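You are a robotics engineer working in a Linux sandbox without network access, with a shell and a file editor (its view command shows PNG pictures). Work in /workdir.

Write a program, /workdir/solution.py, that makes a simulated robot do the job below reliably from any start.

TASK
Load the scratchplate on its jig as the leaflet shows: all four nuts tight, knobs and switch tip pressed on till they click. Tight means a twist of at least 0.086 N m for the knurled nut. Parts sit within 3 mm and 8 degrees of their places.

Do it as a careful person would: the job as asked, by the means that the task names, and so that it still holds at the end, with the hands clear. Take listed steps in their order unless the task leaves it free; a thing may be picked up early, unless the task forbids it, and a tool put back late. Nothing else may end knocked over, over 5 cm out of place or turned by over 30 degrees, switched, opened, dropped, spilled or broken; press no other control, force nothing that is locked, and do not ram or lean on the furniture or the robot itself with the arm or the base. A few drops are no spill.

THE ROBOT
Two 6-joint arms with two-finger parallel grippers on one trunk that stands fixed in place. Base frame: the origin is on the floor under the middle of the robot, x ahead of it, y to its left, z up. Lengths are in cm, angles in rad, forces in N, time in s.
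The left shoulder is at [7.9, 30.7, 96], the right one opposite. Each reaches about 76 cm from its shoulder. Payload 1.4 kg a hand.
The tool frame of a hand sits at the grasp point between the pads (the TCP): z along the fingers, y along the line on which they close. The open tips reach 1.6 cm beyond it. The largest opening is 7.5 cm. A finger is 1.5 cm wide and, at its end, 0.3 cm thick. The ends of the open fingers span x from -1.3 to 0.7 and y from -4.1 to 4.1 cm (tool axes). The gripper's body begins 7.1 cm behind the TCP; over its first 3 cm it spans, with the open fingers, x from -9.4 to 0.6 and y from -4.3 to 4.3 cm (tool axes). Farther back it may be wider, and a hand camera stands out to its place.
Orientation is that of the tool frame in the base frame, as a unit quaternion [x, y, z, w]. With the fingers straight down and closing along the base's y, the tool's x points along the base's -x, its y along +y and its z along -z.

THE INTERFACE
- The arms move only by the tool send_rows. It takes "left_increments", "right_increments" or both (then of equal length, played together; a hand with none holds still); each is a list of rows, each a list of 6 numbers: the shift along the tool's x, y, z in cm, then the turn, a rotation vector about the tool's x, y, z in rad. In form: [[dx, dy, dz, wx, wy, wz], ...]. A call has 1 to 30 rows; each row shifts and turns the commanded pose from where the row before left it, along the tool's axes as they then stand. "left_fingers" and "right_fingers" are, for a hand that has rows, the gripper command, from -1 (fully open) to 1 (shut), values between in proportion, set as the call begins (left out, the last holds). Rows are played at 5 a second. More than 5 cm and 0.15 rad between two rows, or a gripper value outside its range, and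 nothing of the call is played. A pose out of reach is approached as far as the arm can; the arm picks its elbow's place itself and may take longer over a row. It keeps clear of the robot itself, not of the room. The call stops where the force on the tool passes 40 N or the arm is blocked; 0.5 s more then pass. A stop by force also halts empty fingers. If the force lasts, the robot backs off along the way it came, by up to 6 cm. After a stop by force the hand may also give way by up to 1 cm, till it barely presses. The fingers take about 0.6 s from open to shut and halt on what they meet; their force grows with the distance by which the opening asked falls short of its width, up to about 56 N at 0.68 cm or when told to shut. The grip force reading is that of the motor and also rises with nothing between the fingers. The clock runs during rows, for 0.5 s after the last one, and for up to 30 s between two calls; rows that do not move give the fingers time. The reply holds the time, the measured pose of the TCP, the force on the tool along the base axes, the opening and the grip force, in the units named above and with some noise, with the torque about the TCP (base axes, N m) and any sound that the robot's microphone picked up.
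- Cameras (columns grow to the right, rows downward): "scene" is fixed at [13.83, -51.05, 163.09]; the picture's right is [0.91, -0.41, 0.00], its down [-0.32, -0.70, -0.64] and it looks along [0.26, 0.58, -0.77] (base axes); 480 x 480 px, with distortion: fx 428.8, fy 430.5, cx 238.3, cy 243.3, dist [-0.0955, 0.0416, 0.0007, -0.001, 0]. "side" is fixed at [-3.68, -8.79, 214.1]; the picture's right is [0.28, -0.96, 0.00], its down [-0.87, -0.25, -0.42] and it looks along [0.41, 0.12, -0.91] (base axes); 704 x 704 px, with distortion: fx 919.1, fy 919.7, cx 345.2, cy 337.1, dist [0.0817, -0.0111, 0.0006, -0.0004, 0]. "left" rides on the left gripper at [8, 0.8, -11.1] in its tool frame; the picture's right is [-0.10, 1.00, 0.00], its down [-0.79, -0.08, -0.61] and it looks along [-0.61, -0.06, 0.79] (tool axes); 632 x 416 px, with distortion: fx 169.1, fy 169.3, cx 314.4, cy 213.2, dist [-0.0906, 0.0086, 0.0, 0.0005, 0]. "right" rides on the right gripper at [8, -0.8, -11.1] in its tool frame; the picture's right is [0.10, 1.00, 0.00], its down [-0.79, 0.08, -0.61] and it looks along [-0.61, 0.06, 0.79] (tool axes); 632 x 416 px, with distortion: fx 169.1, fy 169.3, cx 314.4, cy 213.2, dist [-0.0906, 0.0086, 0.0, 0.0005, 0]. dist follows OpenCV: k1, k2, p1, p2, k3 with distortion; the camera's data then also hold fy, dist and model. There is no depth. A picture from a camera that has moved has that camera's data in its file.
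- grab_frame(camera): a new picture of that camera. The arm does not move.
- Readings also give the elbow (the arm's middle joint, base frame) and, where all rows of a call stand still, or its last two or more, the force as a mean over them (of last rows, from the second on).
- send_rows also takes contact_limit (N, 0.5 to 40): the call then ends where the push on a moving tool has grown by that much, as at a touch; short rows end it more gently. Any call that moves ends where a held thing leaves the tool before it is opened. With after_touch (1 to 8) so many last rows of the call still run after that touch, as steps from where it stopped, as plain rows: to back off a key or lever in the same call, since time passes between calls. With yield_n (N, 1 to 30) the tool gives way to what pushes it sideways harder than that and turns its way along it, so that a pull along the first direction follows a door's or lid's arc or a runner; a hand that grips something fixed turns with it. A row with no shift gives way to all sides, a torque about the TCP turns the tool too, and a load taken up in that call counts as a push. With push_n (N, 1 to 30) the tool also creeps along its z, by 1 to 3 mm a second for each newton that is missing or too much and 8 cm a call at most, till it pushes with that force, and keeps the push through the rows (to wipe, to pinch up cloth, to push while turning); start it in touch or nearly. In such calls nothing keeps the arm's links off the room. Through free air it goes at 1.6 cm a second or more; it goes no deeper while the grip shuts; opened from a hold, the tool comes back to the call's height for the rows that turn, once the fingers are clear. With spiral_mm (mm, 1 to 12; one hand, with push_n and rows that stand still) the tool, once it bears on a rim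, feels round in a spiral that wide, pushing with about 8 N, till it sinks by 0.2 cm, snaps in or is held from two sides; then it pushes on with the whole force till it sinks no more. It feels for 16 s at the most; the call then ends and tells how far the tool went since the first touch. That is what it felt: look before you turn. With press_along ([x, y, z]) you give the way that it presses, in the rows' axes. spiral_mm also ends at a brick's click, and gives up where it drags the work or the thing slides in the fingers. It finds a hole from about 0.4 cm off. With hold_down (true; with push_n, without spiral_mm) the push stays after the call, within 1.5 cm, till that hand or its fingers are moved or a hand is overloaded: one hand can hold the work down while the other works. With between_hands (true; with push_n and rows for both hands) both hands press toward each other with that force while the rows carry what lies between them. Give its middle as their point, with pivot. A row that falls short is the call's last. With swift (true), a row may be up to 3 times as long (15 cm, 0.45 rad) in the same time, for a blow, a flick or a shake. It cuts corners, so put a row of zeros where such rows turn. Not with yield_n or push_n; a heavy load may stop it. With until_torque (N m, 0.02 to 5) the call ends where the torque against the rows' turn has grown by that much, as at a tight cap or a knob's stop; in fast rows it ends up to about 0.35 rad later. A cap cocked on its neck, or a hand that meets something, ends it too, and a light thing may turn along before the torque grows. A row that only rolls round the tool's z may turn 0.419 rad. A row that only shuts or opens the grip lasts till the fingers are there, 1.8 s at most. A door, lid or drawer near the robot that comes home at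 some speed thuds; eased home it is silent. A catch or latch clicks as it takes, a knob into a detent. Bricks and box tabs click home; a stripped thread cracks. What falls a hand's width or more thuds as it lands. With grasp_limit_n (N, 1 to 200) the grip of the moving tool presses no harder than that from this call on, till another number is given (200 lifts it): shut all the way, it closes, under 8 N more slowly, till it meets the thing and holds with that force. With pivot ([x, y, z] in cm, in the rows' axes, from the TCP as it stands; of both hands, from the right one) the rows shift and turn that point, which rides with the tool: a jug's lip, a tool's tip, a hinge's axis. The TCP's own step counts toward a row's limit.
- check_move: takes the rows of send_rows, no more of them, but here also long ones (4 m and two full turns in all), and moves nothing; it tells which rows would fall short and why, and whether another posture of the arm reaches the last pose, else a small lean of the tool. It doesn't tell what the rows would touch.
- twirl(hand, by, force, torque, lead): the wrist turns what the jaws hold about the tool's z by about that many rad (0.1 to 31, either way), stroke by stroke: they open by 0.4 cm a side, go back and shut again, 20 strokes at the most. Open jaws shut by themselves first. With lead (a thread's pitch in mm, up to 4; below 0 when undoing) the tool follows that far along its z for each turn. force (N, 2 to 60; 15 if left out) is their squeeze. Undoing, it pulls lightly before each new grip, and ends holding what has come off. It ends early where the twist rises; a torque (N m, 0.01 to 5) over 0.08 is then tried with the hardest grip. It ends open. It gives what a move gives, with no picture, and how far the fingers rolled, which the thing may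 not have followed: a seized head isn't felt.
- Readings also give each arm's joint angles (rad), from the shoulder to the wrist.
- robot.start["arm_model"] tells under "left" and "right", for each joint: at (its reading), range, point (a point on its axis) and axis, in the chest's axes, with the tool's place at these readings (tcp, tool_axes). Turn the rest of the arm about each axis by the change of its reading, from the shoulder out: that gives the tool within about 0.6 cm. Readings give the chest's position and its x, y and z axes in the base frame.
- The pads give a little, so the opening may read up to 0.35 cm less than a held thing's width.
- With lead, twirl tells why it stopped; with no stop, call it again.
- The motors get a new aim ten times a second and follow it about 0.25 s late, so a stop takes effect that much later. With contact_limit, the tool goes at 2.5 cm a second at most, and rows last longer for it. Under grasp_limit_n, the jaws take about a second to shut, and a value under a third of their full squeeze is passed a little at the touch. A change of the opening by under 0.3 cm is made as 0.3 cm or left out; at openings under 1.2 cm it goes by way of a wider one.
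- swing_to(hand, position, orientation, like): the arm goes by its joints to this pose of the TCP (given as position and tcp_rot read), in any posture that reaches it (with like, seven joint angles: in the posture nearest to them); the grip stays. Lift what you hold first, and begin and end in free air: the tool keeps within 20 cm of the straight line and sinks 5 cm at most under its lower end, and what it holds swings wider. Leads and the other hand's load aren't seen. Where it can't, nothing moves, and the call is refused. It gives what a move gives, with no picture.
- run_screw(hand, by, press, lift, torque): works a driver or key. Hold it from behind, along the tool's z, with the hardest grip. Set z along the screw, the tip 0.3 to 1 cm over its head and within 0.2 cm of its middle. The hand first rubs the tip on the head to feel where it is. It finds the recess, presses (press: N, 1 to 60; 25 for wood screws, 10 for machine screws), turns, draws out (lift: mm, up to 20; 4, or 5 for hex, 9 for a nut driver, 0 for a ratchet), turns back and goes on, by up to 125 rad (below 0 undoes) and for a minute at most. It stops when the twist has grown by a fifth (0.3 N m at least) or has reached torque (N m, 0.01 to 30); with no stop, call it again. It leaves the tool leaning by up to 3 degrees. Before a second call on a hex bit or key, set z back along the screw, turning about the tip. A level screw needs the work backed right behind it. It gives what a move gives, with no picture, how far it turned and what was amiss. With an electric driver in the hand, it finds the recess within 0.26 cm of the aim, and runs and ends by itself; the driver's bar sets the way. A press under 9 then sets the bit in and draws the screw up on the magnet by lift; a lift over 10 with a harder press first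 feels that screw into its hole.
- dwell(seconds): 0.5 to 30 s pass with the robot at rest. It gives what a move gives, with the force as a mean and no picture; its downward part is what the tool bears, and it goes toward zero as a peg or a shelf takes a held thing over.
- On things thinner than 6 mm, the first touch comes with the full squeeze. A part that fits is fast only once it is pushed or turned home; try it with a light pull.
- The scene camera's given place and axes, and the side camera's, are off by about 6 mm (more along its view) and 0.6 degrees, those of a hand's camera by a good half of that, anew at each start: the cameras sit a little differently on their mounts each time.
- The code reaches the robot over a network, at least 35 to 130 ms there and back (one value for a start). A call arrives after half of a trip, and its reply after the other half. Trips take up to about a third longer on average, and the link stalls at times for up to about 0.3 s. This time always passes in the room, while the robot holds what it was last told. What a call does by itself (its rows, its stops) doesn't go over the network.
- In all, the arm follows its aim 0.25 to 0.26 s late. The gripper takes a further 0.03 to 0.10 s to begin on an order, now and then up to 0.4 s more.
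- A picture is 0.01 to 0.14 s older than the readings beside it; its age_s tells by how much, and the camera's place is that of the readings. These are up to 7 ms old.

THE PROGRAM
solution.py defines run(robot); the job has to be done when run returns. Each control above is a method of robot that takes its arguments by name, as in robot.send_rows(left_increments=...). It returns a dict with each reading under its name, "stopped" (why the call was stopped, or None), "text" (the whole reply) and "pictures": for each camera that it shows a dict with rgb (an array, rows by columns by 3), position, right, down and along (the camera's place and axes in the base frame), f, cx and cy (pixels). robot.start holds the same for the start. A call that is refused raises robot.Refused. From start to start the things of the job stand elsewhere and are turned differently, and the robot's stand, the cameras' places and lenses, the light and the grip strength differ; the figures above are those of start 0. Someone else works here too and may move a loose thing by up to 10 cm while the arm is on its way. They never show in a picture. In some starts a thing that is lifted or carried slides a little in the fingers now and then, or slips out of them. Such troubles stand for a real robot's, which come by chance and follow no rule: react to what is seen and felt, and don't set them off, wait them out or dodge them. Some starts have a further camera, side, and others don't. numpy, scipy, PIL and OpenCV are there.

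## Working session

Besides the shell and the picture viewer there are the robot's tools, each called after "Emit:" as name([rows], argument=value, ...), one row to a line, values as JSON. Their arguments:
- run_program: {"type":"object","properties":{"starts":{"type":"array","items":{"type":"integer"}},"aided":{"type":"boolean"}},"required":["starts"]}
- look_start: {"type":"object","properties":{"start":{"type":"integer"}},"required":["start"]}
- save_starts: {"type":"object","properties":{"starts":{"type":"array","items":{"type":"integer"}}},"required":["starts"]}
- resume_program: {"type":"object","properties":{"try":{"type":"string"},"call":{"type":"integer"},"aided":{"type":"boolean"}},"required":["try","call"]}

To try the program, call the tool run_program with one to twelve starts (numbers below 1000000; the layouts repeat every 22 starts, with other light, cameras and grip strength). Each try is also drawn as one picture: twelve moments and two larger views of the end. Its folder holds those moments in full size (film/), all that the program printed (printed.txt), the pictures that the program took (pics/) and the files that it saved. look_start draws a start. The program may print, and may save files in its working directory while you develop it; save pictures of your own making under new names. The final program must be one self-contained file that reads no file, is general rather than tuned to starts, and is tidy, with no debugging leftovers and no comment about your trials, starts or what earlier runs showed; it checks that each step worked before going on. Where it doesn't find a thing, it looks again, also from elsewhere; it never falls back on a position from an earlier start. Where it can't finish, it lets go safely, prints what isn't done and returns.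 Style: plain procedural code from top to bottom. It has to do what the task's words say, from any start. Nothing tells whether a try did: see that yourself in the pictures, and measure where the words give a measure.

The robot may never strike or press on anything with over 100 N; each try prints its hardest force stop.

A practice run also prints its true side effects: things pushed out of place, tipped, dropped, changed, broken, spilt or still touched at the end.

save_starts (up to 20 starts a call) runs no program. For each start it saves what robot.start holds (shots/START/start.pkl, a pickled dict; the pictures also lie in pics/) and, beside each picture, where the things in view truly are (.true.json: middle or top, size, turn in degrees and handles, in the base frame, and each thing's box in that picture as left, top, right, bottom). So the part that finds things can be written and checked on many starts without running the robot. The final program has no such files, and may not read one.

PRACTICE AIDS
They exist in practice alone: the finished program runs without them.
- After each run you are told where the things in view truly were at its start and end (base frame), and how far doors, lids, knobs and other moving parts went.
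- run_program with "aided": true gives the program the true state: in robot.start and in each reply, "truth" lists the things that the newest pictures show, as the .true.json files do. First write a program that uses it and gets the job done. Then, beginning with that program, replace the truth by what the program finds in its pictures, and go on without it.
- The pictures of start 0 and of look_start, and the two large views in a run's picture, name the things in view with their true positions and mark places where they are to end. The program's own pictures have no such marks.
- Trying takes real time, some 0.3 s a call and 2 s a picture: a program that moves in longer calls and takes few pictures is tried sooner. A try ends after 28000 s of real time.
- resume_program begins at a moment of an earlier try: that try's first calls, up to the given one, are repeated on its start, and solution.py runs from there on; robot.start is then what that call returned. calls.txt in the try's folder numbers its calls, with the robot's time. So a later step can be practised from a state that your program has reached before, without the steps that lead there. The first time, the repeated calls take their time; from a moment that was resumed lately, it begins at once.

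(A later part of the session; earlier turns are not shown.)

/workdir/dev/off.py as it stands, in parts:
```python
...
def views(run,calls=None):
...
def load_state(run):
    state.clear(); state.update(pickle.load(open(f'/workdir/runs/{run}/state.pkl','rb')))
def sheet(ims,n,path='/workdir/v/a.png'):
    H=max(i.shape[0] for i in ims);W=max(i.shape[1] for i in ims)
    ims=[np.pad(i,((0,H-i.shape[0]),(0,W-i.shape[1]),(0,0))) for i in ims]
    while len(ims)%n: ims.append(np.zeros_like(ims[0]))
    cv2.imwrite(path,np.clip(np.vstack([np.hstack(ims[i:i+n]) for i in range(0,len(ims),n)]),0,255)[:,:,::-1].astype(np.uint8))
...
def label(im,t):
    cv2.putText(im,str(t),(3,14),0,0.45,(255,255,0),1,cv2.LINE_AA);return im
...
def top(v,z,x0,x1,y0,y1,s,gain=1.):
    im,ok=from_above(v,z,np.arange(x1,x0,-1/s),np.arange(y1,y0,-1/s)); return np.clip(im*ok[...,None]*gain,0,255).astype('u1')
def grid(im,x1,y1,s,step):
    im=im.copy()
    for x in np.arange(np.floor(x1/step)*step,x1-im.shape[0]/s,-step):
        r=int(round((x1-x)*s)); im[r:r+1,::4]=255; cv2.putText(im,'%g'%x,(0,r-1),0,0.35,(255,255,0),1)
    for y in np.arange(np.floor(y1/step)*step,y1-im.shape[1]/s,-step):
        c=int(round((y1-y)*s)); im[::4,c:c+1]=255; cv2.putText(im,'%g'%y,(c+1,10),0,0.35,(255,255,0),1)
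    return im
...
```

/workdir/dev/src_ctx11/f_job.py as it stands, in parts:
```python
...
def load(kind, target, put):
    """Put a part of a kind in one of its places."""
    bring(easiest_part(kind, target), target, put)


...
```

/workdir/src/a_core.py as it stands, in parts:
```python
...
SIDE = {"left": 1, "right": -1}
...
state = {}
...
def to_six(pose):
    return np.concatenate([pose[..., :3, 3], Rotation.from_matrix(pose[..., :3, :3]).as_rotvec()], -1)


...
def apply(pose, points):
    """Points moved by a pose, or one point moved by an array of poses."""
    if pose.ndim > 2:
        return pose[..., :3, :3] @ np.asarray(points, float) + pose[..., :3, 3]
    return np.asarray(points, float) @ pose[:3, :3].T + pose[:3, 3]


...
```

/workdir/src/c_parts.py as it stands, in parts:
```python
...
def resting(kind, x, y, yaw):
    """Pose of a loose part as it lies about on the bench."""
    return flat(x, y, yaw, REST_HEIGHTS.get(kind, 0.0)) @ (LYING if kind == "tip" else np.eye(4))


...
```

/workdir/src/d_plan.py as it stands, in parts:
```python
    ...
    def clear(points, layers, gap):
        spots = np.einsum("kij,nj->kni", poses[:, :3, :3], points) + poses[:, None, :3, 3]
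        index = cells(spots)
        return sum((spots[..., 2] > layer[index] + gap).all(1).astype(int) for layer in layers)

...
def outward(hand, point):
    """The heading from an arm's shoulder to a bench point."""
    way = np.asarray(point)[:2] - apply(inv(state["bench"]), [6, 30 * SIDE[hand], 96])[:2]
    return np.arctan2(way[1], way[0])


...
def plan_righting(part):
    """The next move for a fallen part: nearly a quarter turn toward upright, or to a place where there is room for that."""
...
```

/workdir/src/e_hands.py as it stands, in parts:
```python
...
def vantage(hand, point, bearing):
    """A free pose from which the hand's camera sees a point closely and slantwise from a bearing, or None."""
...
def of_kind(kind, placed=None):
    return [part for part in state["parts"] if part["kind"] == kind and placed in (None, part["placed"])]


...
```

```bash
cd /workdir; cat src/f_job.py src/g_fasten.py src/h_run.py
```

```text
# ------------------------------------------------------------- loose fits

# For each kind: the height of its underside when seated and when it first meets what takes it,
# and how far to turn it to and fro when it does not go in.
SEATS = {"pickup": (2.2, 2.6, 0.012), "cap": (2.47, 4.1, 0.012), "switch": (1.03, 2.6, 0.04), "pot": (2.12, 2.6, 0.06),
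         "jack": (1.4, 2.6, 0.04)}
HOLE_GRID = np.stack(np.meshgrid(*[np.linspace(-0.48, 0.48, 25)] * 2, indexing="ij"), -1)


def come_over(hand, hover):
    """Carry the held part to a pose just over its place; False if it has slid in the fingers."""
    travel(hand, raised(hover, 1.1) @ inv(state[hand]["held"]["grip"]))
    if slid(hand, look(hand)):
        return False
    align(hand, hover)
    return True


def next_spot(tries, heading=0.0):
    """Where to aim for a hole, from its supposed place, after tries that missed: pairs of the aim and the spot touched.

    The place is least sure along the heading, which is the way that the camera looks."""
    chance = (1 + ((HOLE_GRID @ turn(2, heading)[:2, :2]) ** 2 / (0.11, 0.055)).sum(-1)) ** -3
    for _, touched in tries:
        chance = chance * (1 - 0.85 * np.exp(-((HOLE_GRID - touched[:2]) ** 2).sum(-1) / 0.013))
    likeliest = HOLE_GRID.reshape(-1, 2)[np.argmax(cv2.GaussianBlur(chance, (0, 0), 1.5))]
    return likeliest - sum((touched[:2] - aim for aim, touched in tries[-4:]), np.zeros(2)) / (len(tries[-4:]) + 1.5)


def peck(hand, tool, lift, depth):
    """Lift the hand, come down at a pose and press lightly there."""
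    path = [raised(state[hand]["aim"], lift + 0.12), raised(tool, lift), raised(tool, lift)] if lift else []
    path += [raised(tool, z) for z in (0.2, 0.05, -0.12, -0.12, -0.12)]
    glide(hand, path, [0] * (len(path) - 2) + [depth / 2, depth], 0.5)
    carry(hand, where(hand))


def lower(hand, target, rim, twist=0.0):
    """Bring the held part past the rim at which it may catch, down to a target; False if it does not get there."""
    part, tries = state[hand]["held"], []
    drop = rim - target[2, 3]
    on_rim, hover = raised(target, drop), raised(target, drop + 0.2)
    if not come_over(hand, hover):
        return False
    lifted = True
    for attempt in range(18):
        aim, yaw = next_spot(tries, hand_angles(state[hand]["aim"])[0]), twist * min(attempt / 3, 2) * np.sin(2.4 * attempt)
        peck(hand, shift(*aim) @ on_rim @ turn(2, yaw) @ inv(part["grip"]), 0 if lifted else 0.35, 0.3)
        touched = part["pose"][:3, 3] - on_rim[:3, 3]
        note("    peck", aim, yaw, touched)
        entered = touched[2] < max([-0.21] + [spot[2] - 0.25 for _, spot in tries])
        tries.append((aim, touched))
        if entered:
            descend(hand, shift(*touched[:2]) @ raised(target, -0.15) @ turn(2, yaw) @ inv(part["grip"]), 0.06)
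            view = look(hand, steady=False)
            note("  down", to_six(inv(target) @ part["pose"]), view["agree"], tr(part))
            if part["pose"][2, 3] < target[2, 3] + min(0.32, 0.62 * drop) and misfit(part, target)[0] < 0.5:
                return True
        lifted = entered or attempt % 6 == 5
        if lifted:
            move(hand, raised(hover, 0.2) @ inv(part["grip"]), step=0.4, rest=2)
            if slid(hand, look(hand)):
                return False
            align(hand, hover)
    return False


def insert(hand, target):
    """Lower the held part into its pocket, or a cap over its pickup, and let go."""
    part = state[hand]["held"]
    if not lower(hand, target, *SEATS[part["kind"]][1:]):
        return False
    let_go(hand)
    part["pose"] = target
    note("  seated", tr(part))
    return True


def easiest_part(kind, target):
    """The loose part of a kind that is easiest to bring to a target. If none is known, it is looked for."""
    loose = of_kind(kind, False) or [dict(kind=kind, pose=shift(*HANDY), placed=False)]
    return max(loose, key=lambda part: plan_move(part, target)["merit"]) if len(loose) > 1 else loose[0]


def load(kind, target, put):
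    """Put a part of a kind in one of its places."""
    bring(easiest_part(kind, target), target, put)


# --------------------------------------------------------------- the plate

PLATE_TOP = 3.85
BUSHING_TOPS = (4.32, 4.32, 4.32, 4.45)
HOLE_MIDDLES = np.c_[STUDS + SLOTS, np.zeros(7)]


def tilted(height):
    """The plate's pose at a height over the studs, with its far side raised so that the fingers stay clear of the caps."""
    return shift(-4.8, 0, height + 0.12) @ turn(1, -0.11) @ shift(4.8, 0, -0.12)


def held_plate(hand, steady=True):
    """Look where the held plate is; returns how well its edges fit and where its stud holes are."""
    plate, view = state[hand]["held"], look(hand, steady)
    plate["pose"], fit = fit_plate([view], plate["pose"], level_frame(view["tool"], apply(view["tool"], (0, 0, 1))))
    plate["grip"] = inv(view["tool"]) @ plate["pose"]
    holes = apply(plate["pose"], HOLE_MIDDLES[:4] + [0, 0, 0.12]) - HOLE_MIDDLES[:4] - [0, 0, 0.12]
    note("  plate", fit, holes.mean(0), holes[:, 2], to_six(plate["pose"])[3:], view["agree"], tr(plate))
    return fit, holes


def plate_is_handy(hand):
    """Whether the hand can bring the plate down, as it now lies in the fingers."""
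    plate = state[hand]["held"]
    return np.isfinite(merit(hand, (tilted(4.6) @ inv(plate["grip"]))[None], plate["width"], height_maps(plate))[0])


def thread_plate(hand):
    """Lower the held plate over the shafts; False if it has slid too far in the fingers."""
    plate = state[hand]["held"]
    travel(hand, tilted(6.7) @ inv(plate["grip"]))
    for _ in range(14):
        fit, holes = held_plate(hand)
        aside, highest = np.linalg.norm(holes[:, :2], axis=1).max(), holes[:3, 2].max()
        if fit < 0.42 or not plate_is_handy(hand):
            return False
        if highest < 5.5 and aside < 0.35:
            return True
        if 6.0 < highest < 6.45 and aside < 0.11:
            descend(hand, tilted(5.1) @ inv(plate["grip"]), 0.02)
        else:
            settle(hand, raised(state[hand]["aim"], max(0, 6.2 - highest)), tilted(6.2) @ inv(plate["grip"]),
                   step=0.5, within=0.06, tries=2)
    return False


def hook_plate(hand):
    """Peck with the threaded plate till its holes have passed the rims of the bushings."""
    plate, tries = state[hand]["held"], []
    settle(hand, tilted(4.7) @ inv(plate["grip"]), step=0.3, within=0.07, tries=2)
    held_plate(hand)
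    for _ in range(24):
        aim = np.clip(next_spot(tries), -0.25, 0.25)
        tool = shift(*aim) @ tilted(4.32) @ inv(plate["grip"])
        glide(hand, [raised(state[hand]["aim"], 0.6)] * bool(tries) + [raised(tool, z) for z in (0.35, 0.35, 0.2, 0.1)]
              + [shift(0.05 * np.cos(2 * k), 0.05 * np.sin(2 * k), -0.05 * k) @ tool for k in range(7)] + [raised(tool, -0.35)], 0.0, 0.5)
        fit, holes = held_plate(hand, False)
        note("    peck", aim)
        if (holes[:, 2] < np.array(BUSHING_TOPS) - 0.13).all() or fit < 0.42 or not plate_is_handy(hand):
            return
        tries.append((aim, holes.mean(0)))


def fingertips_on(hand, point):
    """The most upright pose in which the open fingers stand on the plate to both sides of a point."""
    leans = np.arange(0.1, 0.95, 0.05)
    poses = hand_pose(point, 0.0, leans)
    return poses[np.argmax(merit(hand, raised(poses, 0.1), 4.9, height_maps(of_kind("plate")[0])) - leans)]


def knead(hand, plate, spot, size, phase):
    """Press lightly on the plate with the fingertips, and drag it to and fro through its place in ever other directions."""
    touch = apply(plate["pose"], [*spot, 0.25])
    tool = fingertips_on(hand, [*spot, touch[2]])
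    on_plate = shift(*(touch[:2] - spot)) @ tool
    travel(hand, raised(on_plate, 0.5))
    glide(hand, [raised(on_plate, 0.2), on_plate, on_plate, on_plate, tool, tool], [0, 0, 0.2, 0.3, 0.3, 0.3], 0.5)
    steps = np.arange(1, 25)
    ways, angles = size * np.sin(steps * np.pi / 4), phase + 0.14 * steps
    glide(hand, shift(ways * np.cos(angles), ways * np.sin(angles)) @ tool, 0.3 - 0.12 * np.sin(steps * np.pi / 2) ** 2, 0.5)
    note("    knead", spot, size, corner_of(where(hand))[2] - touch[2], lag(hand)[:3])
    if corner_of(where(hand))[2] < touch[2] - 0.17:
        descend(hand, raised(tool, PLATE_TOP - 0.3 - touch[2]), 0.1)
    move(hand, raised(tool, 0.7), step=0.4)


def lay_plate(hand, _):
    """Put the plate on, and work it down over the bushings and the caps with the fingertips."""
    plate, target = state[hand]["held"], shift(0, 0, POST_TOP)
    if not thread_plate(hand):
        return False
    hook_plate(hand)
    let_go(hand)
    plate["pose"] = raised(target, 0.35)
    state["ground"] = np.maximum(state["ground"], np.float32(1.3) * state["stand"])
    for attempt in range(14):
        try:
            travel(hand, fingertips_on(hand, (-4.0, 0, 7.2)), 4.9)
            found, fit = fit_plate([look(hand)], plate["pose"], plate["pose"])
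            plate["pose"] = found if fit > 0.45 else raised(target, 0.5)
            rises = apply(plate["pose"], HOLE_MIDDLES)[:, 2] - POST_TOP
            note("  laid", fit, to_six(inv(target) @ plate["pose"]), rises, tr(plate))
            if rises.max() < 0.22 and misfit(plate, target)[0] < 0.25:
                plate["pose"] = target
                return True
            spots = [(-4.5, 0), (-4.3, -4.8)] if rises[:4].max() > 0.55 and attempt % 4 < 3 else [(-2.4, 2.0), (2.5, 2.0), (-2.4, -3.6)]
            knead(hand, plate, np.array(spots[attempt % len(spots)]), (0.25, 0.4, 0.55)[attempt % 3], 1.3 * attempt)
        except Blocked:
            back_off()
    raise Trouble("the plate does not go down")


# ---------------------------------------------------- nuts, knobs and tip

SHAFT_TOPS = (5.96, 5.72, 5.72)
PITCH = 0.075
NUT_TWIST = 0.13
NUT_OPENING = 2.4


def stud_at(target):
    return int(np.argmin([norm(target[:2, 3] - stud) for stud in STUDS]))


def free_arc(hand, stud, tool, maps):
    """The first and last heading of the widest clockwise arc round a stud that a tool pose about the origin can follow."""
    headings = outward(hand, stud) + np.arange(1.8, -1.81, -0.1)
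    poses = flat(*stud, headings) @ tool
    elbows = inverse(hand, read_pose(hand, poses))[0][:, 2]
    free = (arm_room(hand, poses) > 0.1) & (elbows > 0.72) & (clearance(raised(poses, 0.15), NUT_OPENING + 0.3, maps) > 0)
    runs = [run for run in np.split(np.arange(len(free)), np.flatnonzero(np.diff(free)) + 1) if free[run[0]]]
    run = max(runs, key=len, default=[18])
    spare = max(0, len(run) - 25) // 2
    return headings[run[spare]], headings[run[-1 - spare]]


def nut_arc(hand, stud):
    """A tool pose about the origin for turning a nut, as upright as the reach allows, and the ends of its arc."""
    maps, options = height_maps(), []
    for lean in np.arange(0.1, 0.8, 0.05):
        tool = pad_pose(lean, PLATE_TOP + 0.02, PLATE_TOP + 0.4)
        first, last = free_arc(hand, stud, tool, maps)
        options.append((np.log(first - last + 0.01) - 2.5 * lean, tool, first, last))
    _, tool, first, last = max(options, key=lambda option: option[0])
    if first - last < 0.3:
        raise Trouble("a nut is out of reach")
    return tool, first, last


def swing(hand, stud, tool, heading, step, wait, shake=0, depth=0.0, **options):
    """Turn the hand round a stud to a heading, by step a row and after some rows of waiting; returns how far it got.

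    With a depth it presses down meanwhile, so that the part under the nut is not lifted out of its pocket."""
    arm = state[hand]
    start = heading + wrap(hand_angles(arm["aim"])[0] - heading)
    headings = np.r_[[start] * wait, np.linspace(start, heading, int(abs(heading - start) / step) + 2)[1:]]
    poses = flat(*stud, headings) @ tool
    reads = list(pressing(hand, commands(hand, poses), depth * (np.arange(len(poses)) >= wait)))
    if step < 0.15:
        reads = fine_steps(hand, arm["command"], reads)
    arm["aim"] = poses[-1]
    play(hand, reads + (shaken(hand, reads[-1], shake, 0.6) if shake else []), swift=step > 0.15, **options)
    return abs(wrap(hand_angles(arm["aim"])[0] - start))


def has_nut(hand):
    return abs(reading(hand, "gripper_width") - 1.48) < 0.2


def run_down(hand, stud, tool, first, last, height):
    """Run a nut nearly down from a height, in quick strokes with a light grip; False if the fingers keep missing it."""
    misses = 0
    while height > PLATE_TOP + 0.05 and misses < 3:
        level = raised(tool, max(0.08, height - PLATE_TOP - 0.2))
        angle = swing(hand, stud, level, last, 0.3, 1, depth=0.4, opening=1.25, grasp_limit_n=200)
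        misses = 0 if has_nut(hand) else misses + 1
        height -= has_nut(hand) * angle * PITCH / (2 * np.pi)
        swing(hand, stud, level, first, 0.3, 1, 3, opening=NUT_OPENING)
        learn(hand, 0.4)
    return misses < 3


def tighten(hand, stud, tool, first, last, firm):
    """Turn a nut on with a hard grip. firm counts how often the twist has passed what is asked for; two is enough."""
    misses = 0
    for _ in range(20):
        angle = swing(hand, stud, tool, max(last, first - (0.5 if firm else 1.0)), 0.14, 4, depth=0.3,
                      opening=0, grasp_limit_n=50, until_torque=NUT_TWIST)
        resists = "torque" in (state["reply"]["stopped"] or "") or reading(hand, "wrist_torque")[2] > NUT_TWIST + 0.1
        firm, misses = (firm + resists, 0) if has_nut(hand) else (firm, misses + 1)
        note("    tighten", angle, resists, reading(hand, "gripper_width"), reading(hand, "wrist_torque")[2], lag(hand)[:3])
        if firm > 1 or misses > 1:
            break
        swing(hand, stud, raised(tool, 0.04), first, 0.28, 3, 4, opening=NUT_OPENING, grasp_limit_n=200)
        note("    back", lag(hand)[:3], state[hand]["lead"][:3])
        if norm(lag(hand)[:3]) > 0.45:
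            break
        learn(hand, 0.3)
    fingers(hand, NUT_OPENING, rows=4)
    return firm


def nut_height(hand, nut, stud):
    """How high on its stud the nut is seen, and how well its edges fit there."""
    view = look(hand)
    pose, fit = max((search_pose([view], SHAPES["nut"], nudges(shift(*stud, z), 0.05, 3), surroundings(nut))
                     for z in np.arange(PLATE_TOP - 0.1, 4.6, 0.05)), key=lambda found: found[1])
    note("  nut at", pose[2, 3], fit, view["agree"], tr(nut))
    return pose[2, 3], fit


def set_on_bushing(hand, target):
    """Bring the held nut down on its bushing, over the shaft where there is one."""
    index = stud_at(target)
    if index < len(SHAFT_TOPS):
        return lower(hand, target, SHAFT_TOPS[index])
    if not come_over(hand, raised(target, 0.35)):
        return False
    return descend(hand, raised(target, -0.15) @ inv(state[hand]["held"]["grip"]), 0.02)


def screw_on(hand, target):
    """Set the held nut on its bushing, start it, run it down and tighten it."""
    nut, index = state[hand]["held"], stud_at(target)
    stud, top = STUDS[index], BUSHING_TOPS[index]
    tool = inv(nut["grip"])
    tool = turn(2, -hand_angles(tool)[0]) @ shift(0, 0, top) @ tool
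    first, last = free_arc(hand, stud, tool, height_maps(nut))
    if first > last:
        target = flat(*stud, yaw_of(turn(2, first) @ tool @ nut["grip"]), top)
    if not set_on_bushing(hand, target):
        return False
    if first > last:
        swing(hand, stud, raised(tool, -0.15), last, 0.12, 0)
    let_go(hand)
    nut["pose"], height, firm = target, PLATE_TOP + 0.92 * (top - PLATE_TOP), 0
    for _ in range(6):
        try:
            tool, first, last = nut_arc(hand, stud)
            note("  arc", hand_angles(tool), first, last)
            start = flat(*stud, first) @ tool
            travel(hand, raised(start, 1.6), NUT_OPENING)
            nut_height(hand, nut, stud)
            settle(hand, raised(start, 0.3), within=0.08)
            if run_down(hand, stud, tool, first, last, height):
                firm = tighten(hand, stud, tool, first, last, firm)
            move(hand, raised(state[hand]["aim"], 1.6), step=0.6, rest=2)
        except Blocked:
            fingers(hand, NUT_OPENING)
            back_off()
            continue
        height, fit = nut_height(hand, nut, stud)
        if firm > 1:
            nut["pose"] = shift(*stud, PLATE_TOP)
            return True
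        if fit < 0.2:
            state["parts"] = [part for part in state["parts"] if part is not nut]
            return False
    raise Trouble("a nut does not get tight")


def clicked():
    return any("snap" in sound or "click" in sound for sound in state["heard"])


def press_on(hand, target):
    """Put the held knob or tip on its shaft and press, harder and harder, till it clicks."""
    part, state["heard"] = state[hand]["held"], []
    if not lower(hand, target, SHAFT_TOPS[stud_at(target)]) and not clicked():
        return False
    start, rise = where(hand), give(hand, measured(hand))[1]
    for force in range(5, 36, 3):
        carry(hand, where(hand))
        if clicked() or misfit(part, target)[0] > 0.7:
            break
        glide(hand, [raised(start, corner_of(where(hand))[2] - corner_of(start)[2])] * 2, force * rise, 0.4)
        note("    press", force, where(hand)[:3, 3] - start[:3, 3], part["pose"][2, 3], reading(hand, "ft_force"))
    if not clicked():
        move(hand, where(hand), raised(where(hand), 2.0), step=0.5)
        return False
    let_go(hand)
    part["pose"] = raised(target, -0.1)
    look(hand)
    note("  pressed on", tr(part))
    return True


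# ----------------------------------------------------------------- the job

# The leaflet's steps in their order: the kind of part, the pose to bring it to, and how it is fitted there.
STEPS = ([(kind, shift(*slot, SEATS[kind][0]), insert) for kind in ("pickup", "cap") for slot in SLOTS]
         + [(kind, shift(*STUDS[k], SEATS[kind][0]), insert) for kind, k in (("pot", 1), ("pot", 2), ("jack", 3), ("switch", 0))]
         + [("plate", tilted(4.1), lay_plate)]
         + [("nut", shift(*stud, top), screw_on) for stud, top in zip(STUDS, BUSHING_TOPS)]
         + [(kind, shift(*STUDS[k], height), press_on) for kind, k, height in (("tip", 0, 5.5), ("knob", 1, 4.6), ("knob", 2, 4.6))])


def withdraw():
    """Put down what is still held, and take both arms away."""
    for hand in SIDE:
        for action in ([put_aside] if state[hand]["held"] else []) + [park]:
            try:
                action(hand)
            except (Trouble, state["robot"].Refused):
                if state[hand]["held"]:
                    fingers(hand, state[hand]["held"]["width"] + 1.0)
                    state[hand]["held"] = None
                back_off()


def run(robot):
    begin(robot)
    done = 0
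    try:
        survey()
        for step in STEPS:
            load(*step)
            done += 1
            checkpoint(step[0])
        print("The scratchplate is loaded.")
    except (Trouble, robot.Refused) as trouble:
        print("Stopped because %s. Not done: %s." % (trouble, ", ".join(step[0] for step in STEPS[done:])))
    withdraw()
```

```bash
cd /workdir; cat dev/off.py; ls runs/032_start107 | head -30; tail -30 runs/032_start107/out.txt | cut -c1-220
```

```text
import sys,pickle,glob,os,json
_src=''.join(open(f).read() for f in sorted(glob.glob('/workdir/src/[a-y]_*.py')))
exec(compile(_src,'SRC','exec'))
np.set_printoptions(precision=3,suppress=True,linewidth=200)
def views(run,calls=None):
    if os.path.exists(f'/workdir/runs/{run}/views.pks'):
        V=[];f=open(f'/workdir/runs/{run}/views.pks','rb')
        try:
            while 1: V.append(pickle.load(f))
        except (EOFError,pickle.UnpicklingError): pass
    else: V=pickle.load(open(f'/workdir/runs/{run}/views.pkl','rb'))
    if calls is not None: V=[v for v in V if v['call'] in calls]
    for v in V: v['soft']=cv2.GaussianBlur(v['rgb'].astype(np.float32),(0,0),0.7)
    return V
def load_state(run):
    state.clear(); state.update(pickle.load(open(f'/workdir/runs/{run}/state.pkl','rb')))
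def sheet(ims,n,path='/workdir/v/a.png'):
    H=max(i.shape[0] for i in ims);W=max(i.shape[1] for i in ims)
    ims=[np.pad(i,((0,H-i.shape[0]),(0,W-i.shape[1]),(0,0))) for i in ims]
    while len(ims)%n: ims.append(np.zeros_like(ims[0]))
    cv2.imwrite(path,np.clip(np.vstack([np.hstack(ims[i:i+n]) for i in range(0,len(ims),n)]),0,255)[:,:,::-1].astype(np.uint8))
def zoom(v,p,size=6,N=300,gain=1.0,lines=()):
    """virtual pinhole, upright, aimed at bench point p; size cm across"""
    c=v['pose'][:3,3];p=np.array(p,float);z=(p-c)/norm(p-c);x=np.cross(z,[0,0,1.]);x/=norm(x);y=np.cross(z,x)
    g=(np.arange(N)-N/2+.5)*size/N
    P=p+g[None,:,None]*x+g[:,None,None]*y
    im=np.clip(sample(v['rgb'].astype('f4'),pixels(v,P))*gain,0,255).astype(np.uint8).copy()
    for L,col in lines:
        d=np.asarray(L,float)-c;k=norm(p-c)/(d@z);uv=np.c_[d@x*k,d@y*k]*N/size+N/2-.5
        cv2.polylines(im,[np.round(uv*16).astype(np.int32)],True,col,1,cv2.LINE_AA,4)
    return im
def label(im,t):
    cv2.putText(im,str(t),(3,14),0,0.45,(255,255,0),1,cv2.LINE_AA);return im
def old_views(run):
    V=views(run)
    for v in V: v['pose']=shift(0,0,0.2)@v['pose']
    return V
def top(v,z,x0,x1,y0,y1,s,gain=1.):
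    im,ok=from_above(v,z,np.arange(x1,x0,-1/s),np.arange(y1,y0,-1/s)); return np.clip(im*ok[...,None]*gain,0,255).astype('u1')
def grid(im,x1,y1,s,step):
    im=im.copy()
    for x in np.arange(np.floor(x1/step)*step,x1-im.shape[0]/s,-step):
        r=int(round((x1-x)*s)); im[r:r+1,::4]=255; cv2.putText(im,'%g'%x,(0,r-1),0,0.35,(255,255,0),1)
    for y in np.arange(np.floor(y1/step)*step,y1-im.shape[1]/s,-step):
        c=int(round((y1-y)*s)); im[::4,c:c+1]=255; cv2.putText(im,'%g'%y,(c+1,10),0,0.35,(255,255,0),1)
    return im
def zoom_fit(v,shape,pose,size=6,N=300,gain=1.3,others=(),at=None):
    rows=shown_edges(v,shape,pose,others)
    p=apply(pose,[0,0,0 if isinstance(shape,np.ndarray) else max(s['top'] for s in shape)/2]) if at is None else np.array(at,float)
    im=zoom(v,p,size,N,gain)
    c=v['pose'][:3,3];z=(p-c)/norm(p-c);x=np.cross(z,[0,0,1.]);x/=norm(x);y=np.cross(z,x)
    d=apply(pose,rows[:,0])-c;k=norm(p-c)/(d@z);uv=np.c_[d@x*k,d@y*k]*N/size+N/2-.5
    for q in uv: cv2.circle(im,tuple(np.round(q*16).astype(int)),14,(255,0,255),-1,cv2.LINE_AA,4)
    return im
YAW0={'pickup':90,'cap':90,'switch':90,'pot':90,'jack':90,'nut':0,'knob':0}
NAME={'coil':'pickup','pickup cap':'cap','switch':'switch','potent':'pot','jack':'jack','nut':'nut','knob':'knob','plate':'plate'}
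def truths(v,run=None):
    out=[]
    T=v['truth'] if run is None else [t for w in run for t in (w['truth'] or [])]
    for t in {tuple(t['centre']):t for t in T}.values():
        k=[b for a,b in NAME.items() if a in t['name']][0]
        out.append((k,inv(v['bench'])@flat(t['centre'][0],t['centre'][1],rad(t['yaw']+90),t['foot_top_z'][0])))
    return out
def show(v,k=1,extra=()):
    im=cv2.resize(v['rgb'],None,fx=k,fy=k,interpolation=cv2.INTER_CUBIC).copy()
    cs,_=cv2.findContours(cv2.resize(v['hidden'],None,fx=k,fy=k),cv2.RETR_LIST,cv2.CHAIN_APPROX_NONE);cv2.drawContours(im,cs,-1,(0,255,255),1)
    for pts,col in [(JIG_EDGES[:,0],(255,0,255))]+list(extra):
        for q in pixels(v,pts)[apply(inv(v['pose']),pts)[:,2]>1]: cv2.circle(im,tuple(np.round(((q+.5)*k-.5)*16).astype(int)),10,col,-1,cv2.LINE_AA,4)
    return im
def plot(series,W=420,H=300,title=''):
    """series: list of (x,y)"""
    im=np.full((H,W,3),30,np.uint8);X=np.concatenate([np.ravel(s[0]) for s in series]);Y=np.concatenate([np.ravel(s[1]) for s in series])
    x0,x1,y0,y1=X.min(),X.max()+1e-9,Y.min(),Y.max()+1e-9
    f=lambda x,y:np.c_[10+(np.asarray(x)-x0)/(x1-x0)*(W-20),H-10-(np.asarray(y)-y0)/(y1-y0)*(H-40)]
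    for L in (([x0,x1],[0,0]),([0,0],[y0,y1])): cv2.polylines(im,[f(*L).astype(np.int32)],False,(90,90,90))
    for s,c in zip(series,[(255,80,80),(80,255,80),(100,150,255),(255,255,0),(255,0,255),(0,255,255)]*5):
        P=f(s[0],s[1]);cv2.polylines(im,[(P*16).astype(np.int32)],False,c,1,cv2.LINE_AA,4)
        for p in P: cv2.circle(im,tuple((p*16).astype(int)),24,c,-1,cv2.LINE_AA,4)
    return label(im,'%s x %.3g..%.3g y %.3g..%.3g'%(title,x0,x1,y0,y1))
KN={'pickup':'coil','cap':'cap','pot':'potent','switch':'toggle','jack':'jack','nut':'nut','knob':'knob','plate':'plate'}
def true_bench(run):
    st=pickle.load(open('/workdir/shots/%d/start.pkl'%(int(run.split('start')[1])%22),'rb'))
    import re
    T=json.load(open(glob.glob('/workdir/shots/%d/pics/*scene.true.json'%(int(run.split('start')[1])%22))[0]))
    T=T if isinstance(T,list) else T['things']
    n=np.array([t['centre'] for t in T if 'nut' in t['name']]);y=rad([t for t in T if 'nut' in t['name']][0]['yaw']+90)
    return flat(*n.mean(0)[:2],y,74)@shift(20.7,25.1)
OFF={'pot':0.35}
def true_of(v,part,B):
    """upright truth pose nearest to a part"""
    kind=part['kind'];T=[t for t in v['truth'] or [] if KN.get(kind,'zz') in t['name']]
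    if not T: return None
    t=min(T,key=lambda t:norm(apply(inv(B),t['centre'])[:2]-part['pose'][:2,3]))
    P=inv(B)@flat(t['centre'][0],t['centre'][1],rad(t['yaw']+90),t['foot_top_z'][0])@shift(OFF.get(kind,0),0)
    if kind not in('pot','plate') and abs(wrap(yaw_of(P)-yaw_of(part['pose'])))>1.6: P=P@turn(2,np.pi)
    return P
def held_of(v): return [p for p,h in zip(v['parts'],v['held']) if h][0]
calls.txt
ck110.pkl
ck132.pkl
ck151.pkl
ck168.pkl
ck204.pkl
ck223.pkl
ck250.pkl
ck282.pkl
ck349.pkl
ck414.pkl
ck482.pkl
ck555.pkl
ck59.pkl
ck76.pkl
ck94.pkl
film
film.png
out.txt
pics
printed.txt
solution.py
state.pkl
views.pks
[473 1020s]     back [0.141 0.104 0.065] [ 0.021  0.025 -0.001]
[474 1022s]     tighten 0.5 False 1.46 0.18 [0.224 0.176 0.107]
[475 1025s]     back [0.151 0.074 0.055] [0.054 0.049 0.014]
[476 1027s]     tighten 0.5 False 1.43 0.21 [0.094 0.076 0.087]
[477 1030s]     back [-0.079  0.014 -0.005] [0.082 0.063 0.024]
[478 1030s]   TEXT send_rows stopped in row 6 (left hand): the torque grew by the amount asked; the commanded pose is now the measured one
[478 1032s]     tighten 0.029 True 1.44 -0.06 [ 0. -0. -0.]
[482 1036s]   nut at 3.8 0.531 (96, 99) ('T', [-4.9, -4.8], -118.0, 0, [3.8, 4.3])
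[482 1036s] CK nut [0. 0. 0. 0. 0. 0.]
[482 1036s] plan nut left True -0.2
[485 1047s] pick nut left [ 0.   0.4 -0. ]
[486 1047s]   fit 0.446 0.689 [-0.084 -0.031  0.     0.     0.    -0.   ] (101, 112)
[488 1052s]   lag [-0.019 -0.036 -0.046  0.004 -0.003  0.001] width 1.48 1.52 29.6 ('T', [-20.7, -30.8], -90.0, 0, [1.3, 1.8])
[489 1052s]   held 0.306 [-0.125 -0.003  0.048  0.006 -0.003  0.001] (96, 112)
[493 1060s]   slid? 0.5800768 0.5800768 0.0 1.041 1.127 [0.12 0.   0.18] [-3.476 -9.467  6.073] ('T', [-3.6, -9.5], -45.0, 0, [6.1, 6.5])
[496 1064s]   align [ 0.066 -0.009  0.047  0.002  0.002  0.002] (96, 96)
[501 1076s]   arc [0.   0.35 0.  ] 0.78 -1.42
[504 1084s]   nut at 4.4 0.609 (93, 95) ('T', [-3.7, -9.5], -177.0, 0, [4.3, 4.7])
[543 1193s]   TEXT send_rows stopped in row 8 (left hand): the held thing left the tool; the commanded pose is now the measured one
[545 1198s]   TEXT send_rows stopped in row 8 (left hand): the held thing left the tool; the commanded pose is now the measured one
[549 1212s]     tighten 1.0 True 1.43 0.24 [ 0.014 -0.077  0.065]
[550 1215s]     back [-0.027 -0.003  0.01 ] [ 0.129 -0.08   0.02 ]
[551 1217s]     tighten 0.5 True 1.43 0.31 [-0.118 -0.127  0.059]
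[555 1221s]   nut at 3.8 0.477 (84, 84) ('T', [-3.7, -9.5], -161.0, 0, [3.8, 4.3])
[555 1221s] CK nut [ 0.123 -0.081  0.022  0.006 -0.002 -0.001]
[558 1226s] tip [2] inf [ 13.514 -13.532   0.42 ] [ 0.998  0.055 -0.   ] [(0.15547078847885132, np.float64(-1.0))]
[588 1258s] tip [2] inf [ 13.518 -13.55    0.42 ] [ 0.999  0.047 -0.   ] [(0.061826206743717194, np.float64(-1.0))]
[597 1268s] tip [2] inf [ 13.596 -13.664   0.42 ] [ 1.    -0.008 -0.   ] [(0.2131742686033249, np.float64(-1.0))]
[627 1300s] tip [2] inf [ 13.549 -13.588   0.42 ] [ 0.999  0.041 -0.   ] [(0.12175527960062027, np.float64(-1.0))]
[635 1313s] real 1499.485 cpu 61.249 rss 274
```

```bash
cd /workdir; cat dev/hooks.py; cat build.sh; cat dev/x2.py; cat dev/w35.py
```

```text
import pickle as _pk, time as _time
LIMIT=[3300,620];_LOG=open('views.pks','wb');cv2.setNumThreads(1);_OUT=open('out.txt','w');_T0=_time.time();_CALLS=[0]
np.set_printoptions(precision=3,suppress=True,linewidth=200)
def note(*w):
    print(f"[{_CALLS[0]} {state['reply']['time_s']:.0f}s]",*[round(x,3) if isinstance(x,float) else x for x in w],file=_OUT,flush=True)
class _Spy:
    def __init__(s,r): s.r=r;s.start=r.start;s.Refused=r.Refused
    def __getattr__(s,n):
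        f=getattr(s.r,n)
        def g(**k):
            x=f(**k);_CALLS[0]+=1
            if x.get('time_s',0)>LIMIT[0] or x.get('time_s',0)>state.get('ck_t',0)+LIMIT[1]: raise RuntimeError('dev time limit')
            if n!='grab_frame':
                L=[l for l in x['text'].split('\n') if not l.startswith(('time_s','left_','right_','chest','left joints','right joints','stops so far'))]
                if L and n!='check_move': note('  TEXT',n,' | '.join(L)[:600])
            if 'truth' in x and x['truth']: state['truth']=x['truth']
            return x
        return g
_look0=look
def look(*a,**k):
    v=_look0(*a,**k);v['call']=_CALLS[0];v['mount']=state[v['hand']]['mount'];v['bench']=state['bench'];v['truth']=state.get('truth')
    _pk.dump(dict({k:x for k,x in v.items() if k not in('soft','tones','grain','tints','solids')},parts=[dict(p,views=[]) for p in state['parts']],held=[p is state[v['hand']]['held'] for p in state['parts']]),_LOG);_LOG.flush();return v
def save():
    for p in state['parts']: p['views']=[]
    _pk.dump({k:v for k,v in state.items() if k not in('robot',)},open('state.pkl','wb'))
    import resource;note('real',_time.time()-_T0,'cpu',_time.process_time(),'rss',resource.getrusage(0).ru_maxrss//1024)
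def truth(name):
    return [inv(state['bench'])@flat(t['centre'][0],t['centre'][1],rad(t['yaw']),74) for t in state['robot'].start['truth'] if name in t['name']]
main=run
def run(robot):
    import traceback
    try: main(_Spy(robot))
    except Exception: print(traceback.format_exc()[-150:]);note(traceback.format_exc())
    save()
def tr(part):
    kind=part['kind'];T=[t for t in state.get('truth',[]) if {'pickup':'coil','pot':'potent','tip':'tip','switch':'toggle'}.get(kind,kind) in t['name']]
    if not T: return None
    n=[t['centre'] for t in state['robot'].start['truth'] if 'nut' in t['name']]
    B=state['bench']
    if abs(yaw_of(B))<0.1 and len(n)==4: B=shift(n[0][0]+20.7,max(c[1] for c in n)+19.4,74)
    t=min(T,key=lambda t:norm(apply(inv(B),t['centre'])[:2]-part['pose'][:2,3]))
    return 'T',apply(inv(B),t['centre'])[:2].round(2).tolist(),t['yaw'],t['tilt'],np.round(np.array(t['foot_top_z'])-74,2).tolist()
def checkpoint(w=''):
    state['ck_t']=state['reply']['time_s']
    _pk.dump(dict({k:v for k,v in state.items() if k not in('robot','reply')},parts=[dict(p,views=[]) for p in state['parts']]),open('ck%d.pkl'%_CALLS[0],'wb'));note('CK',w,state['left']['lead'])
def resume(robot,path,call):
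    state.clear();state.update(_pk.load(open('/workdir/runs/'+path,'rb')));state.update(robot=robot,reply=robot.start,ck_t=robot.start['time_s']);_CALLS[0]=call
    for h in SIDE: state[h].setdefault('doubt',9.0);state[h].setdefault('barred',[]);state[h].setdefault('practised',bool(state[h]['sights']))
    for p in state['parts']: p.setdefault('views',[])
#!/bin/bash
cd /workdir; cat src/[a-y]_*.py dev/hooks.py "$@" > solution.py; python3 -m py_compile solution.py
def bob_test(hand, stud, tool, first, last, height):
    level = raised(tool, 0.25)
    pot=dict(kind='pot',pose=shift(*stud))
    for depth in (0.0,0.4):
        for share in (0.3,0.6,1.0,0.3,0.6,1.0):
            z0=lag(hand)[2]
            swing(hand, stud, level, first+share*(last-first), 0.3, 1, depth=depth, opening=1.25, grasp_limit_n=200)
            state['robot'].grab_frame(camera=hand)
            note('bob',depth,share,'lag before',z0,'after',lag(hand)[:3],reading(hand,'gripper_width'),tr(pot),tr(dict(kind='nut',pose=shift(*stud))))
            swing(hand, stud, level, first, 0.3, 1, 3, opening=NUT_OPENING)
            learn(hand,0.4)
    return _rd(hand, stud, tool, first, last, height-0.15)
_rd=run_down
def main(robot):
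    global run_down
    resume(robot,'030_start72/ck425.pkl',425)
    run_down=bob_test
    load(*STEPS[12]);checkpoint('nut')
    run_down=_rd
    load(*STEPS[13]);checkpoint('nut')
exec(open('dev/off.py').read())
import re
seen=set()
for f in sorted(glob.glob('runs/030_*/out.txt'))+sorted(glob.glob('runs/02[34]_*/out.txt')):
    n=int(f.split('start')[1].split('/')[0])%22
    m=re.search(r'\[(\d+) \d+s\] CK switch',open(f).read())
    if not m or n in seen: continue
    seen.add(n);state.clear();state.update(pickle.load(open(f[:-7]+'ck%s.pkl'%m[1],'rb')))
    part=of_kind('plate')[0];target=tilted(4.1);s=''
    for k in range(3):
        p=plan_move(part,target)
        s+=' | %s %s %.1f lean %.2f y%.1f'%(p.get('hand'),p['final'],p['merit'],hand_angles(p['grip'])[1],p['grip'][1,3])
        if p['final']: break
        part['pose']=p['target'];s+=str(to_six(p['target'])[[0,1,5]])
    print('%2d'%n,s)
```

```bash
cd /workdir; cat > dev/w40.py <<'E'
exec(open('dev/off.py').read())
run='032_start107'
V=views(run)
print([(v['call'],v['hand']) for v in V][:20], [(v['call'],v['hand']) for v in V if v['call']>555])
load_state(run)
for p in V[14]['parts']: print(p['kind'],p['pose'][:3,3],p.get('marks'))
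W=[v for v in V if v['call']>555][:4]+V[1:3]
ims=[label(grid(top(v,0.4,-28,22,-52,22,7),22,22,7,10),v['call']) for v in W]
sheet(ims,3)
E
python3 dev/w40.py
```

```text
[(6, 'left'), (9, 'left'), (12, 'left'), (15, 'left'), (18, 'left'), (21, 'left'), (24, 'left'), (27, 'left'), (30, 'left'), (33, 'left'), (36, 'left'), (39, 'left'), (42, 'left'), (44, 'left'), (47, 'left'), (51, 'left'), (53, 'left'), (56, 'left'), (62, 'left'), (65, 'left')] [(558, 'left'), (561, 'left'), (564, 'left'), (567, 'left'), (570, 'left'), (573, 'left'), (576, 'left'), (579, 'left'), (582, 'left'), (585, 'left'), (588, 'left'), (591, 'left'), (594, 'left'), (597, 'left'), (600, 'left'), (603, 'left'), (606, 'left'), (609, 'left'), (612, 'left'), (615, 'left'), (618, 'left'), (621, 'left'), (624, 'left'), (627, 'left'), (630, 'left'), (633, 'left')]
plate [  0.101 -32.102   1.2  ] (0.6772861480712891, 0.7616903331741794, 0.8108073472976685)
cap [-15.611  -8.834   0.   ] (0.6645316481590271, 0.8625757063262829, 0.7998781800270081)
cap [-19.372 -13.561  -0.   ] (0.6166480779647827, 0.8284372880273486, 0.718973696231842)
cap [-15.611  -3.258   0.   ] (0.5592753887176514, 0.83827815295219, 0.6598457098007202)
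pickup [-17.388   7.891   0.007] (0.6203587055206299, 0.7341528615737287, 0.6431476354599)
pickup [-14.837  15.107   0.   ] (0.7214136719703674, 0.6848295081549667, 0.5727444767951965)
pickup [-18.898   1.136   0.   ] (0.5244190096855164, 0.7237575956109552, 0.42649849653244015)
jack [-24.083 -20.998  -0.   ] (0.6370617151260376, 0.6694880795868743, 0.6692288943699429)
pot [-24.528  -5.618   0.   ] (0.8087806701660156, 0.37001545921580226, 0.6806752549277411)
pot [-13.697 -39.423  -0.   ] (0.8407085537910461, 0.3448489750402848, 0.6263901889324188)
knob [-15.834 -23.731  -0.   ] (0.8511650562286377, 0.8062106510977616, 0.897947132587433)
knob [-23.097 -42.305  -0.   ] (0.6909580230712891, 0.7164426106963547, 0.7565546631813049)
strip [-20.618 -27.123   0.   ] (0.9560370445251465, 0.8631189380566597, 0.8565501570701599)
nut [-20.606 -19.413   1.32 ] (0.7619278815344441, 0.7617798769832727, 0.487213134765625)
nut [-20.621 -23.238   1.32 ] (0.801233228803217, 0.801097991236955, 0.3095283508300781)
nut [-20.638 -27.067   1.32 ] (0.7388079620486895, 0.7388079620486895, 0.362557977437973)
nut [-20.648 -30.847   1.32 ] (0.591424415939308, 0.5914611665739529, 0.584606409072876)
switch [ -5.411 -14.34    0.   ] (0.7170015573501587, 0.3251110256765346, 0.7743793513093676)
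tip [ 12.735 -13.575   0.42 ] (0.6210508942604065, 0.3232788443910932, 0.6540359854698181)
```

View /workdir/v/a.png

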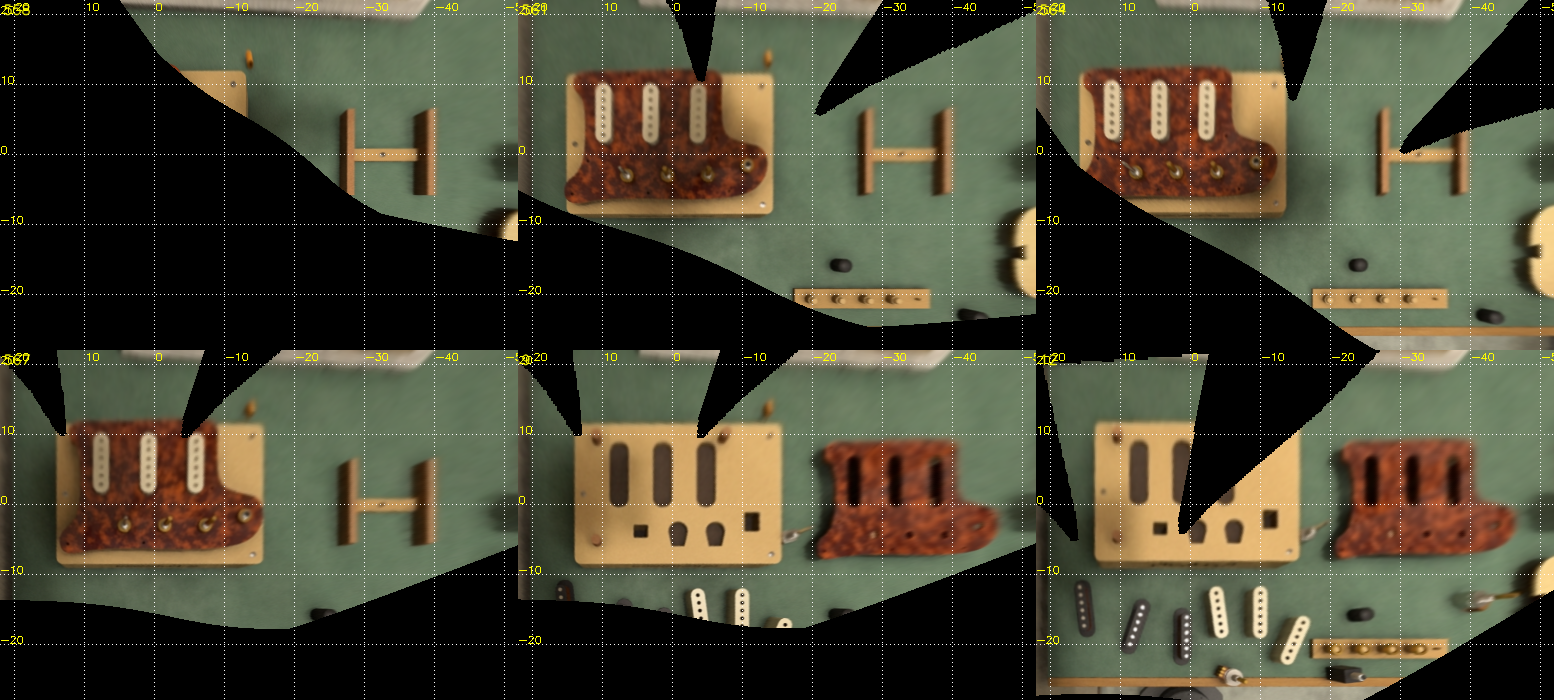

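```bash
cd /workdir; cat > dev/w41.py <<'E'
exec(open('dev/off.py').read())
import re
res={}
for f in sorted(glob.glob('runs/0[23]*_start*/out.txt')):
    n=int(f.split('start')[1].split('/')[0])
    cks=sorted(glob.glob(f[:-7]+'ck*.pkl'),key=lambda s:int(re.findall(r'ck(\d+)',s)[0]))
    if not cks: continue
    try: s=pickle.load(open(cks[0],'rb'))
    except Exception: continue
    for p in s['parts']:
        if p['kind']=='tip': res.setdefault(n%22,[]).append((n,p['pose'][:2,3].round(1).tolist(),s['bench'][:2,3].round(0).tolist()))
for k in sorted(res): print(k,res[k][-3:])
state.clear();state.update(pickle.load(open('runs/032_start107/ck555.pkl','rb')))
tip=of_kind('tip')[0];tip['pose']=resting('tip',13.55,-13.58,0.04)
print(state['bench'][:3,3],state['right']['practised'])
middle=apply(tip['pose'],(0,0,.78))
for hand in SIDE:
    print(hand,outward(hand,middle),[(round(b,2),vantage(hand,middle,b) is not None) for b in np.arange(16)*np.pi/8])
for yaw in (0.04,0.04+np.pi):
    tip['pose']=resting('tip',13.55,-13.58,yaw)
    p=plan_righting(tip);print({k:(v if np.ndim(v)==0 else to_six(v)) for k,v in p.items()})
E
python3 dev/w41.py
```

```text
0 [(44, [3.6, -17.0], [60.0, 33.0]), (66, [3.6, -17.0], [59.0, 33.0])]
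1 [(67, [-10.9, -38.1], [65.0, 23.0]), (67, [-10.8, -38.1], [65.0, 23.0])]
2 [(90, [-13.1, -2.5], [65.0, 23.0]), (112, [-13.2, -2.5], [65.0, 23.0])]
3 [(69, [-11.2, -24.3], [55.0, 23.0])]
4 [(48, [-15.4, -32.8], [65.0, 24.0]), (70, [-15.3, -32.7], [65.0, 24.0]), (114, [-15.3, -32.8], [65.0, 24.0])]
5 [(49, [-16.9, -35.0], [60.0, 23.0]), (71, [-16.9, -35.0], [59.0, 23.0]), (49, [-16.9, -34.9], [60.0, 23.0])]
6 [(72, [-4.1, -16.7], [65.0, 23.0]), (72, [-4.1, -16.7], [65.0, 23.0]), (72, [-4.1, -16.7], [65.0, 23.0])]
7 [(95, [-14.9, -12.7], [60.0, 28.0])]
8 [(52, [-13.8, -31.6], [50.0, 28.0]), (74, [-13.8, -31.6], [49.0, 28.0]), (74, [-13.8, -31.5], [49.0, 28.0])]
9 [(97, [-13.0, -29.3], [65.0, 29.0]), (119, [-13.0, -29.3], [65.0, 28.0]), (97, [-13.0, -29.3], [65.0, 29.0])]
10 [(76, [-13.8, -30.5], [56.0, 29.0]), (76, [-13.8, -30.5], [56.0, 29.0])]
11 [(99, [-10.6, -30.8], [65.0, 23.0])]
12 [(100, [-14.2, -11.0], [65.0, 27.0])]
13 [(57, [-10.4, -19.5], [65.0, 22.0]), (79, [-10.6, -19.5], [65.0, 22.0]), (123, [-10.5, -19.5], [65.0, 21.0])]
14 [(102, [-24.0, -13.3], [54.0, 23.0])]
15 [(103, [-10.1, -12.4], [60.0, 23.0]), (103, [-10.1, -12.4], [60.0, 23.0])]
16 [(104, [-23.9, -38.6], [56.0, 26.0])]
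17 [(105, [-14.6, -21.8], [55.0, 33.0])]
18 [(62, [-8.0, -24.4], [33.0, 59.0]), (84, [-8.0, -24.3], [32.0, 57.0])]
19 [(107, [12.7, -13.6], [60.0, 23.0])]
20 [(64, [-24.6, -17.4], [64.0, 28.0]), (86, [-24.6, -17.4], [65.0, 28.0]), (108, [-24.6, -17.4], [66.0, 28.0])]
21 [(87, [-13.7, -22.8], [59.0, 24.0])]
[59.539 23.12  74.   ] False
left -0.2982039879785391 [(np.float64(0.0), False), (np.float64(0.39), False), (np.float64(0.79), False), (np.float64(1.18), False), (np.float64(1.57), False), (np.float64(1.96), False), (np.float64(2.36), False), (np.float64(2.75), True), (np.float64(3.14), True), (np.float64(3.53), False), (np.float64(3.93), False), (np.float64(4.32), False), (np.float64(4.71), False), (np.float64(5.11), False), (np.float64(5.5), False), (np.float64(5.89), False)]
right 0.5298457095093297 [(np.float64(0.0), False), (np.float64(0.39), False), (np.float64(0.79), False), (np.float64(1.18), False), (np.float64(1.57), False), (np.float64(1.96), False), (np.float64(2.36), False), (np.float64(2.75), False), (np.float64(3.14), False), (np.float64(3.53), False), (np.float64(3.93), False), (np.float64(4.32), False), (np.float64(4.71), False), (np.float64(5.11), False), (np.float64(5.5), False), (np.float64(5.89), False)]
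{'merit': -inf, 'final': False}
{'merit': -inf, 'final': False}
```

```bash
cd /workdir; ls shots | tr '\n' ' '; ls shots/19/pics; python3 - <<'E'
import json,glob
for f in glob.glob('/workdir/shots/19/pics/*.true.json'):
    T=json.load(open(f));T=T if isinstance(T,list) else T['things']
    print(f,[(t['name'],t['centre']) for t in T if 'tip' in t['name'] or 'jig' in t['name'] or 'knob' in t['name']])
E
ls runs/032_start107/pics | head -5; cat runs/032_start107/printed.txt | tail -5
```

```text
0 1 10 11 12 13 14 15 16 17 18 19 2 20 21 3 4 5 6 7 8 9 000_left.json
000_left.png
000_left.true.json
000_right.json
000_right.png
000_right.true.json
000_scene.json
000_scene.png
000_scene.true.json
000_side.json
000_side.png
000_side.true.json
/workdir/shots/19/pics/000_side.true.json [('dome knob', [36.6, -19.1, 74.9])]
/workdir/shots/19/pics/000_scene.true.json [('dome knob', [36.6, -19.1, 74.9])]
/workdir/shots/19/pics/000_right.true.json [('dome knob', [36.6, -19.1, 74.9])]
/workdir/shots/19/pics/000_left.true.json [('dome knob', [36.6, -19.1, 74.9])]
000_left.json
000_left.png
000_right.json
000_right.png
000_scene.json
Stopped because the switch tip could not be made out. Not done: tip, knob, knob.
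```

Emit:
look_start(start=19)

```text
time_s: 0.0
left_position: [32.39, 22.65, 100.97]
left_tcp_rot: [0.001, 1.0, 0.001, 0.0]
left_ft_force: [-0.7, 0.2, 0.3]
left_wrist_torque: [0.03, 0.02, -0.03]
left_gripper_width: 7.51
left_finger_force: 0.0
left_joint angles: [0.236, 0.176, 0.0, 1.517, 1.45, 1.573, 0.234]
left_elbow: [12.4, 28.41, 121.99]
right_position: [32.3, -9.0, 96.8]
right_tcp_rot: [0.0, 1.0, 0.001, 0.002]
right_ft_force: [-0.6, 0.5, 0.2]
right_wrist_torque: [0.01, 0.01, 0.02]
right_gripper_width: 7.51
right_finger_force: 0.0
right_joint angles: [0.6, 0.382, 0.0, 1.414, 1.339, 1.573, 0.6]
right_elbow: [15.8, -23.31, 120.5]
chest position: [-0.0, 0.0, 95.99]
chest axes: [[1.0, -0.0004, 0.0], [0.0004, 1.0, 0.0], [0.0, 0.0, 1.0]]
pictures: runs/033_start19/pics/000_scene.png, runs/033_start19/pics/000_right.png, runs/033_start19/pics/000_left.png, runs/033_start19/pics/000_side.png
```

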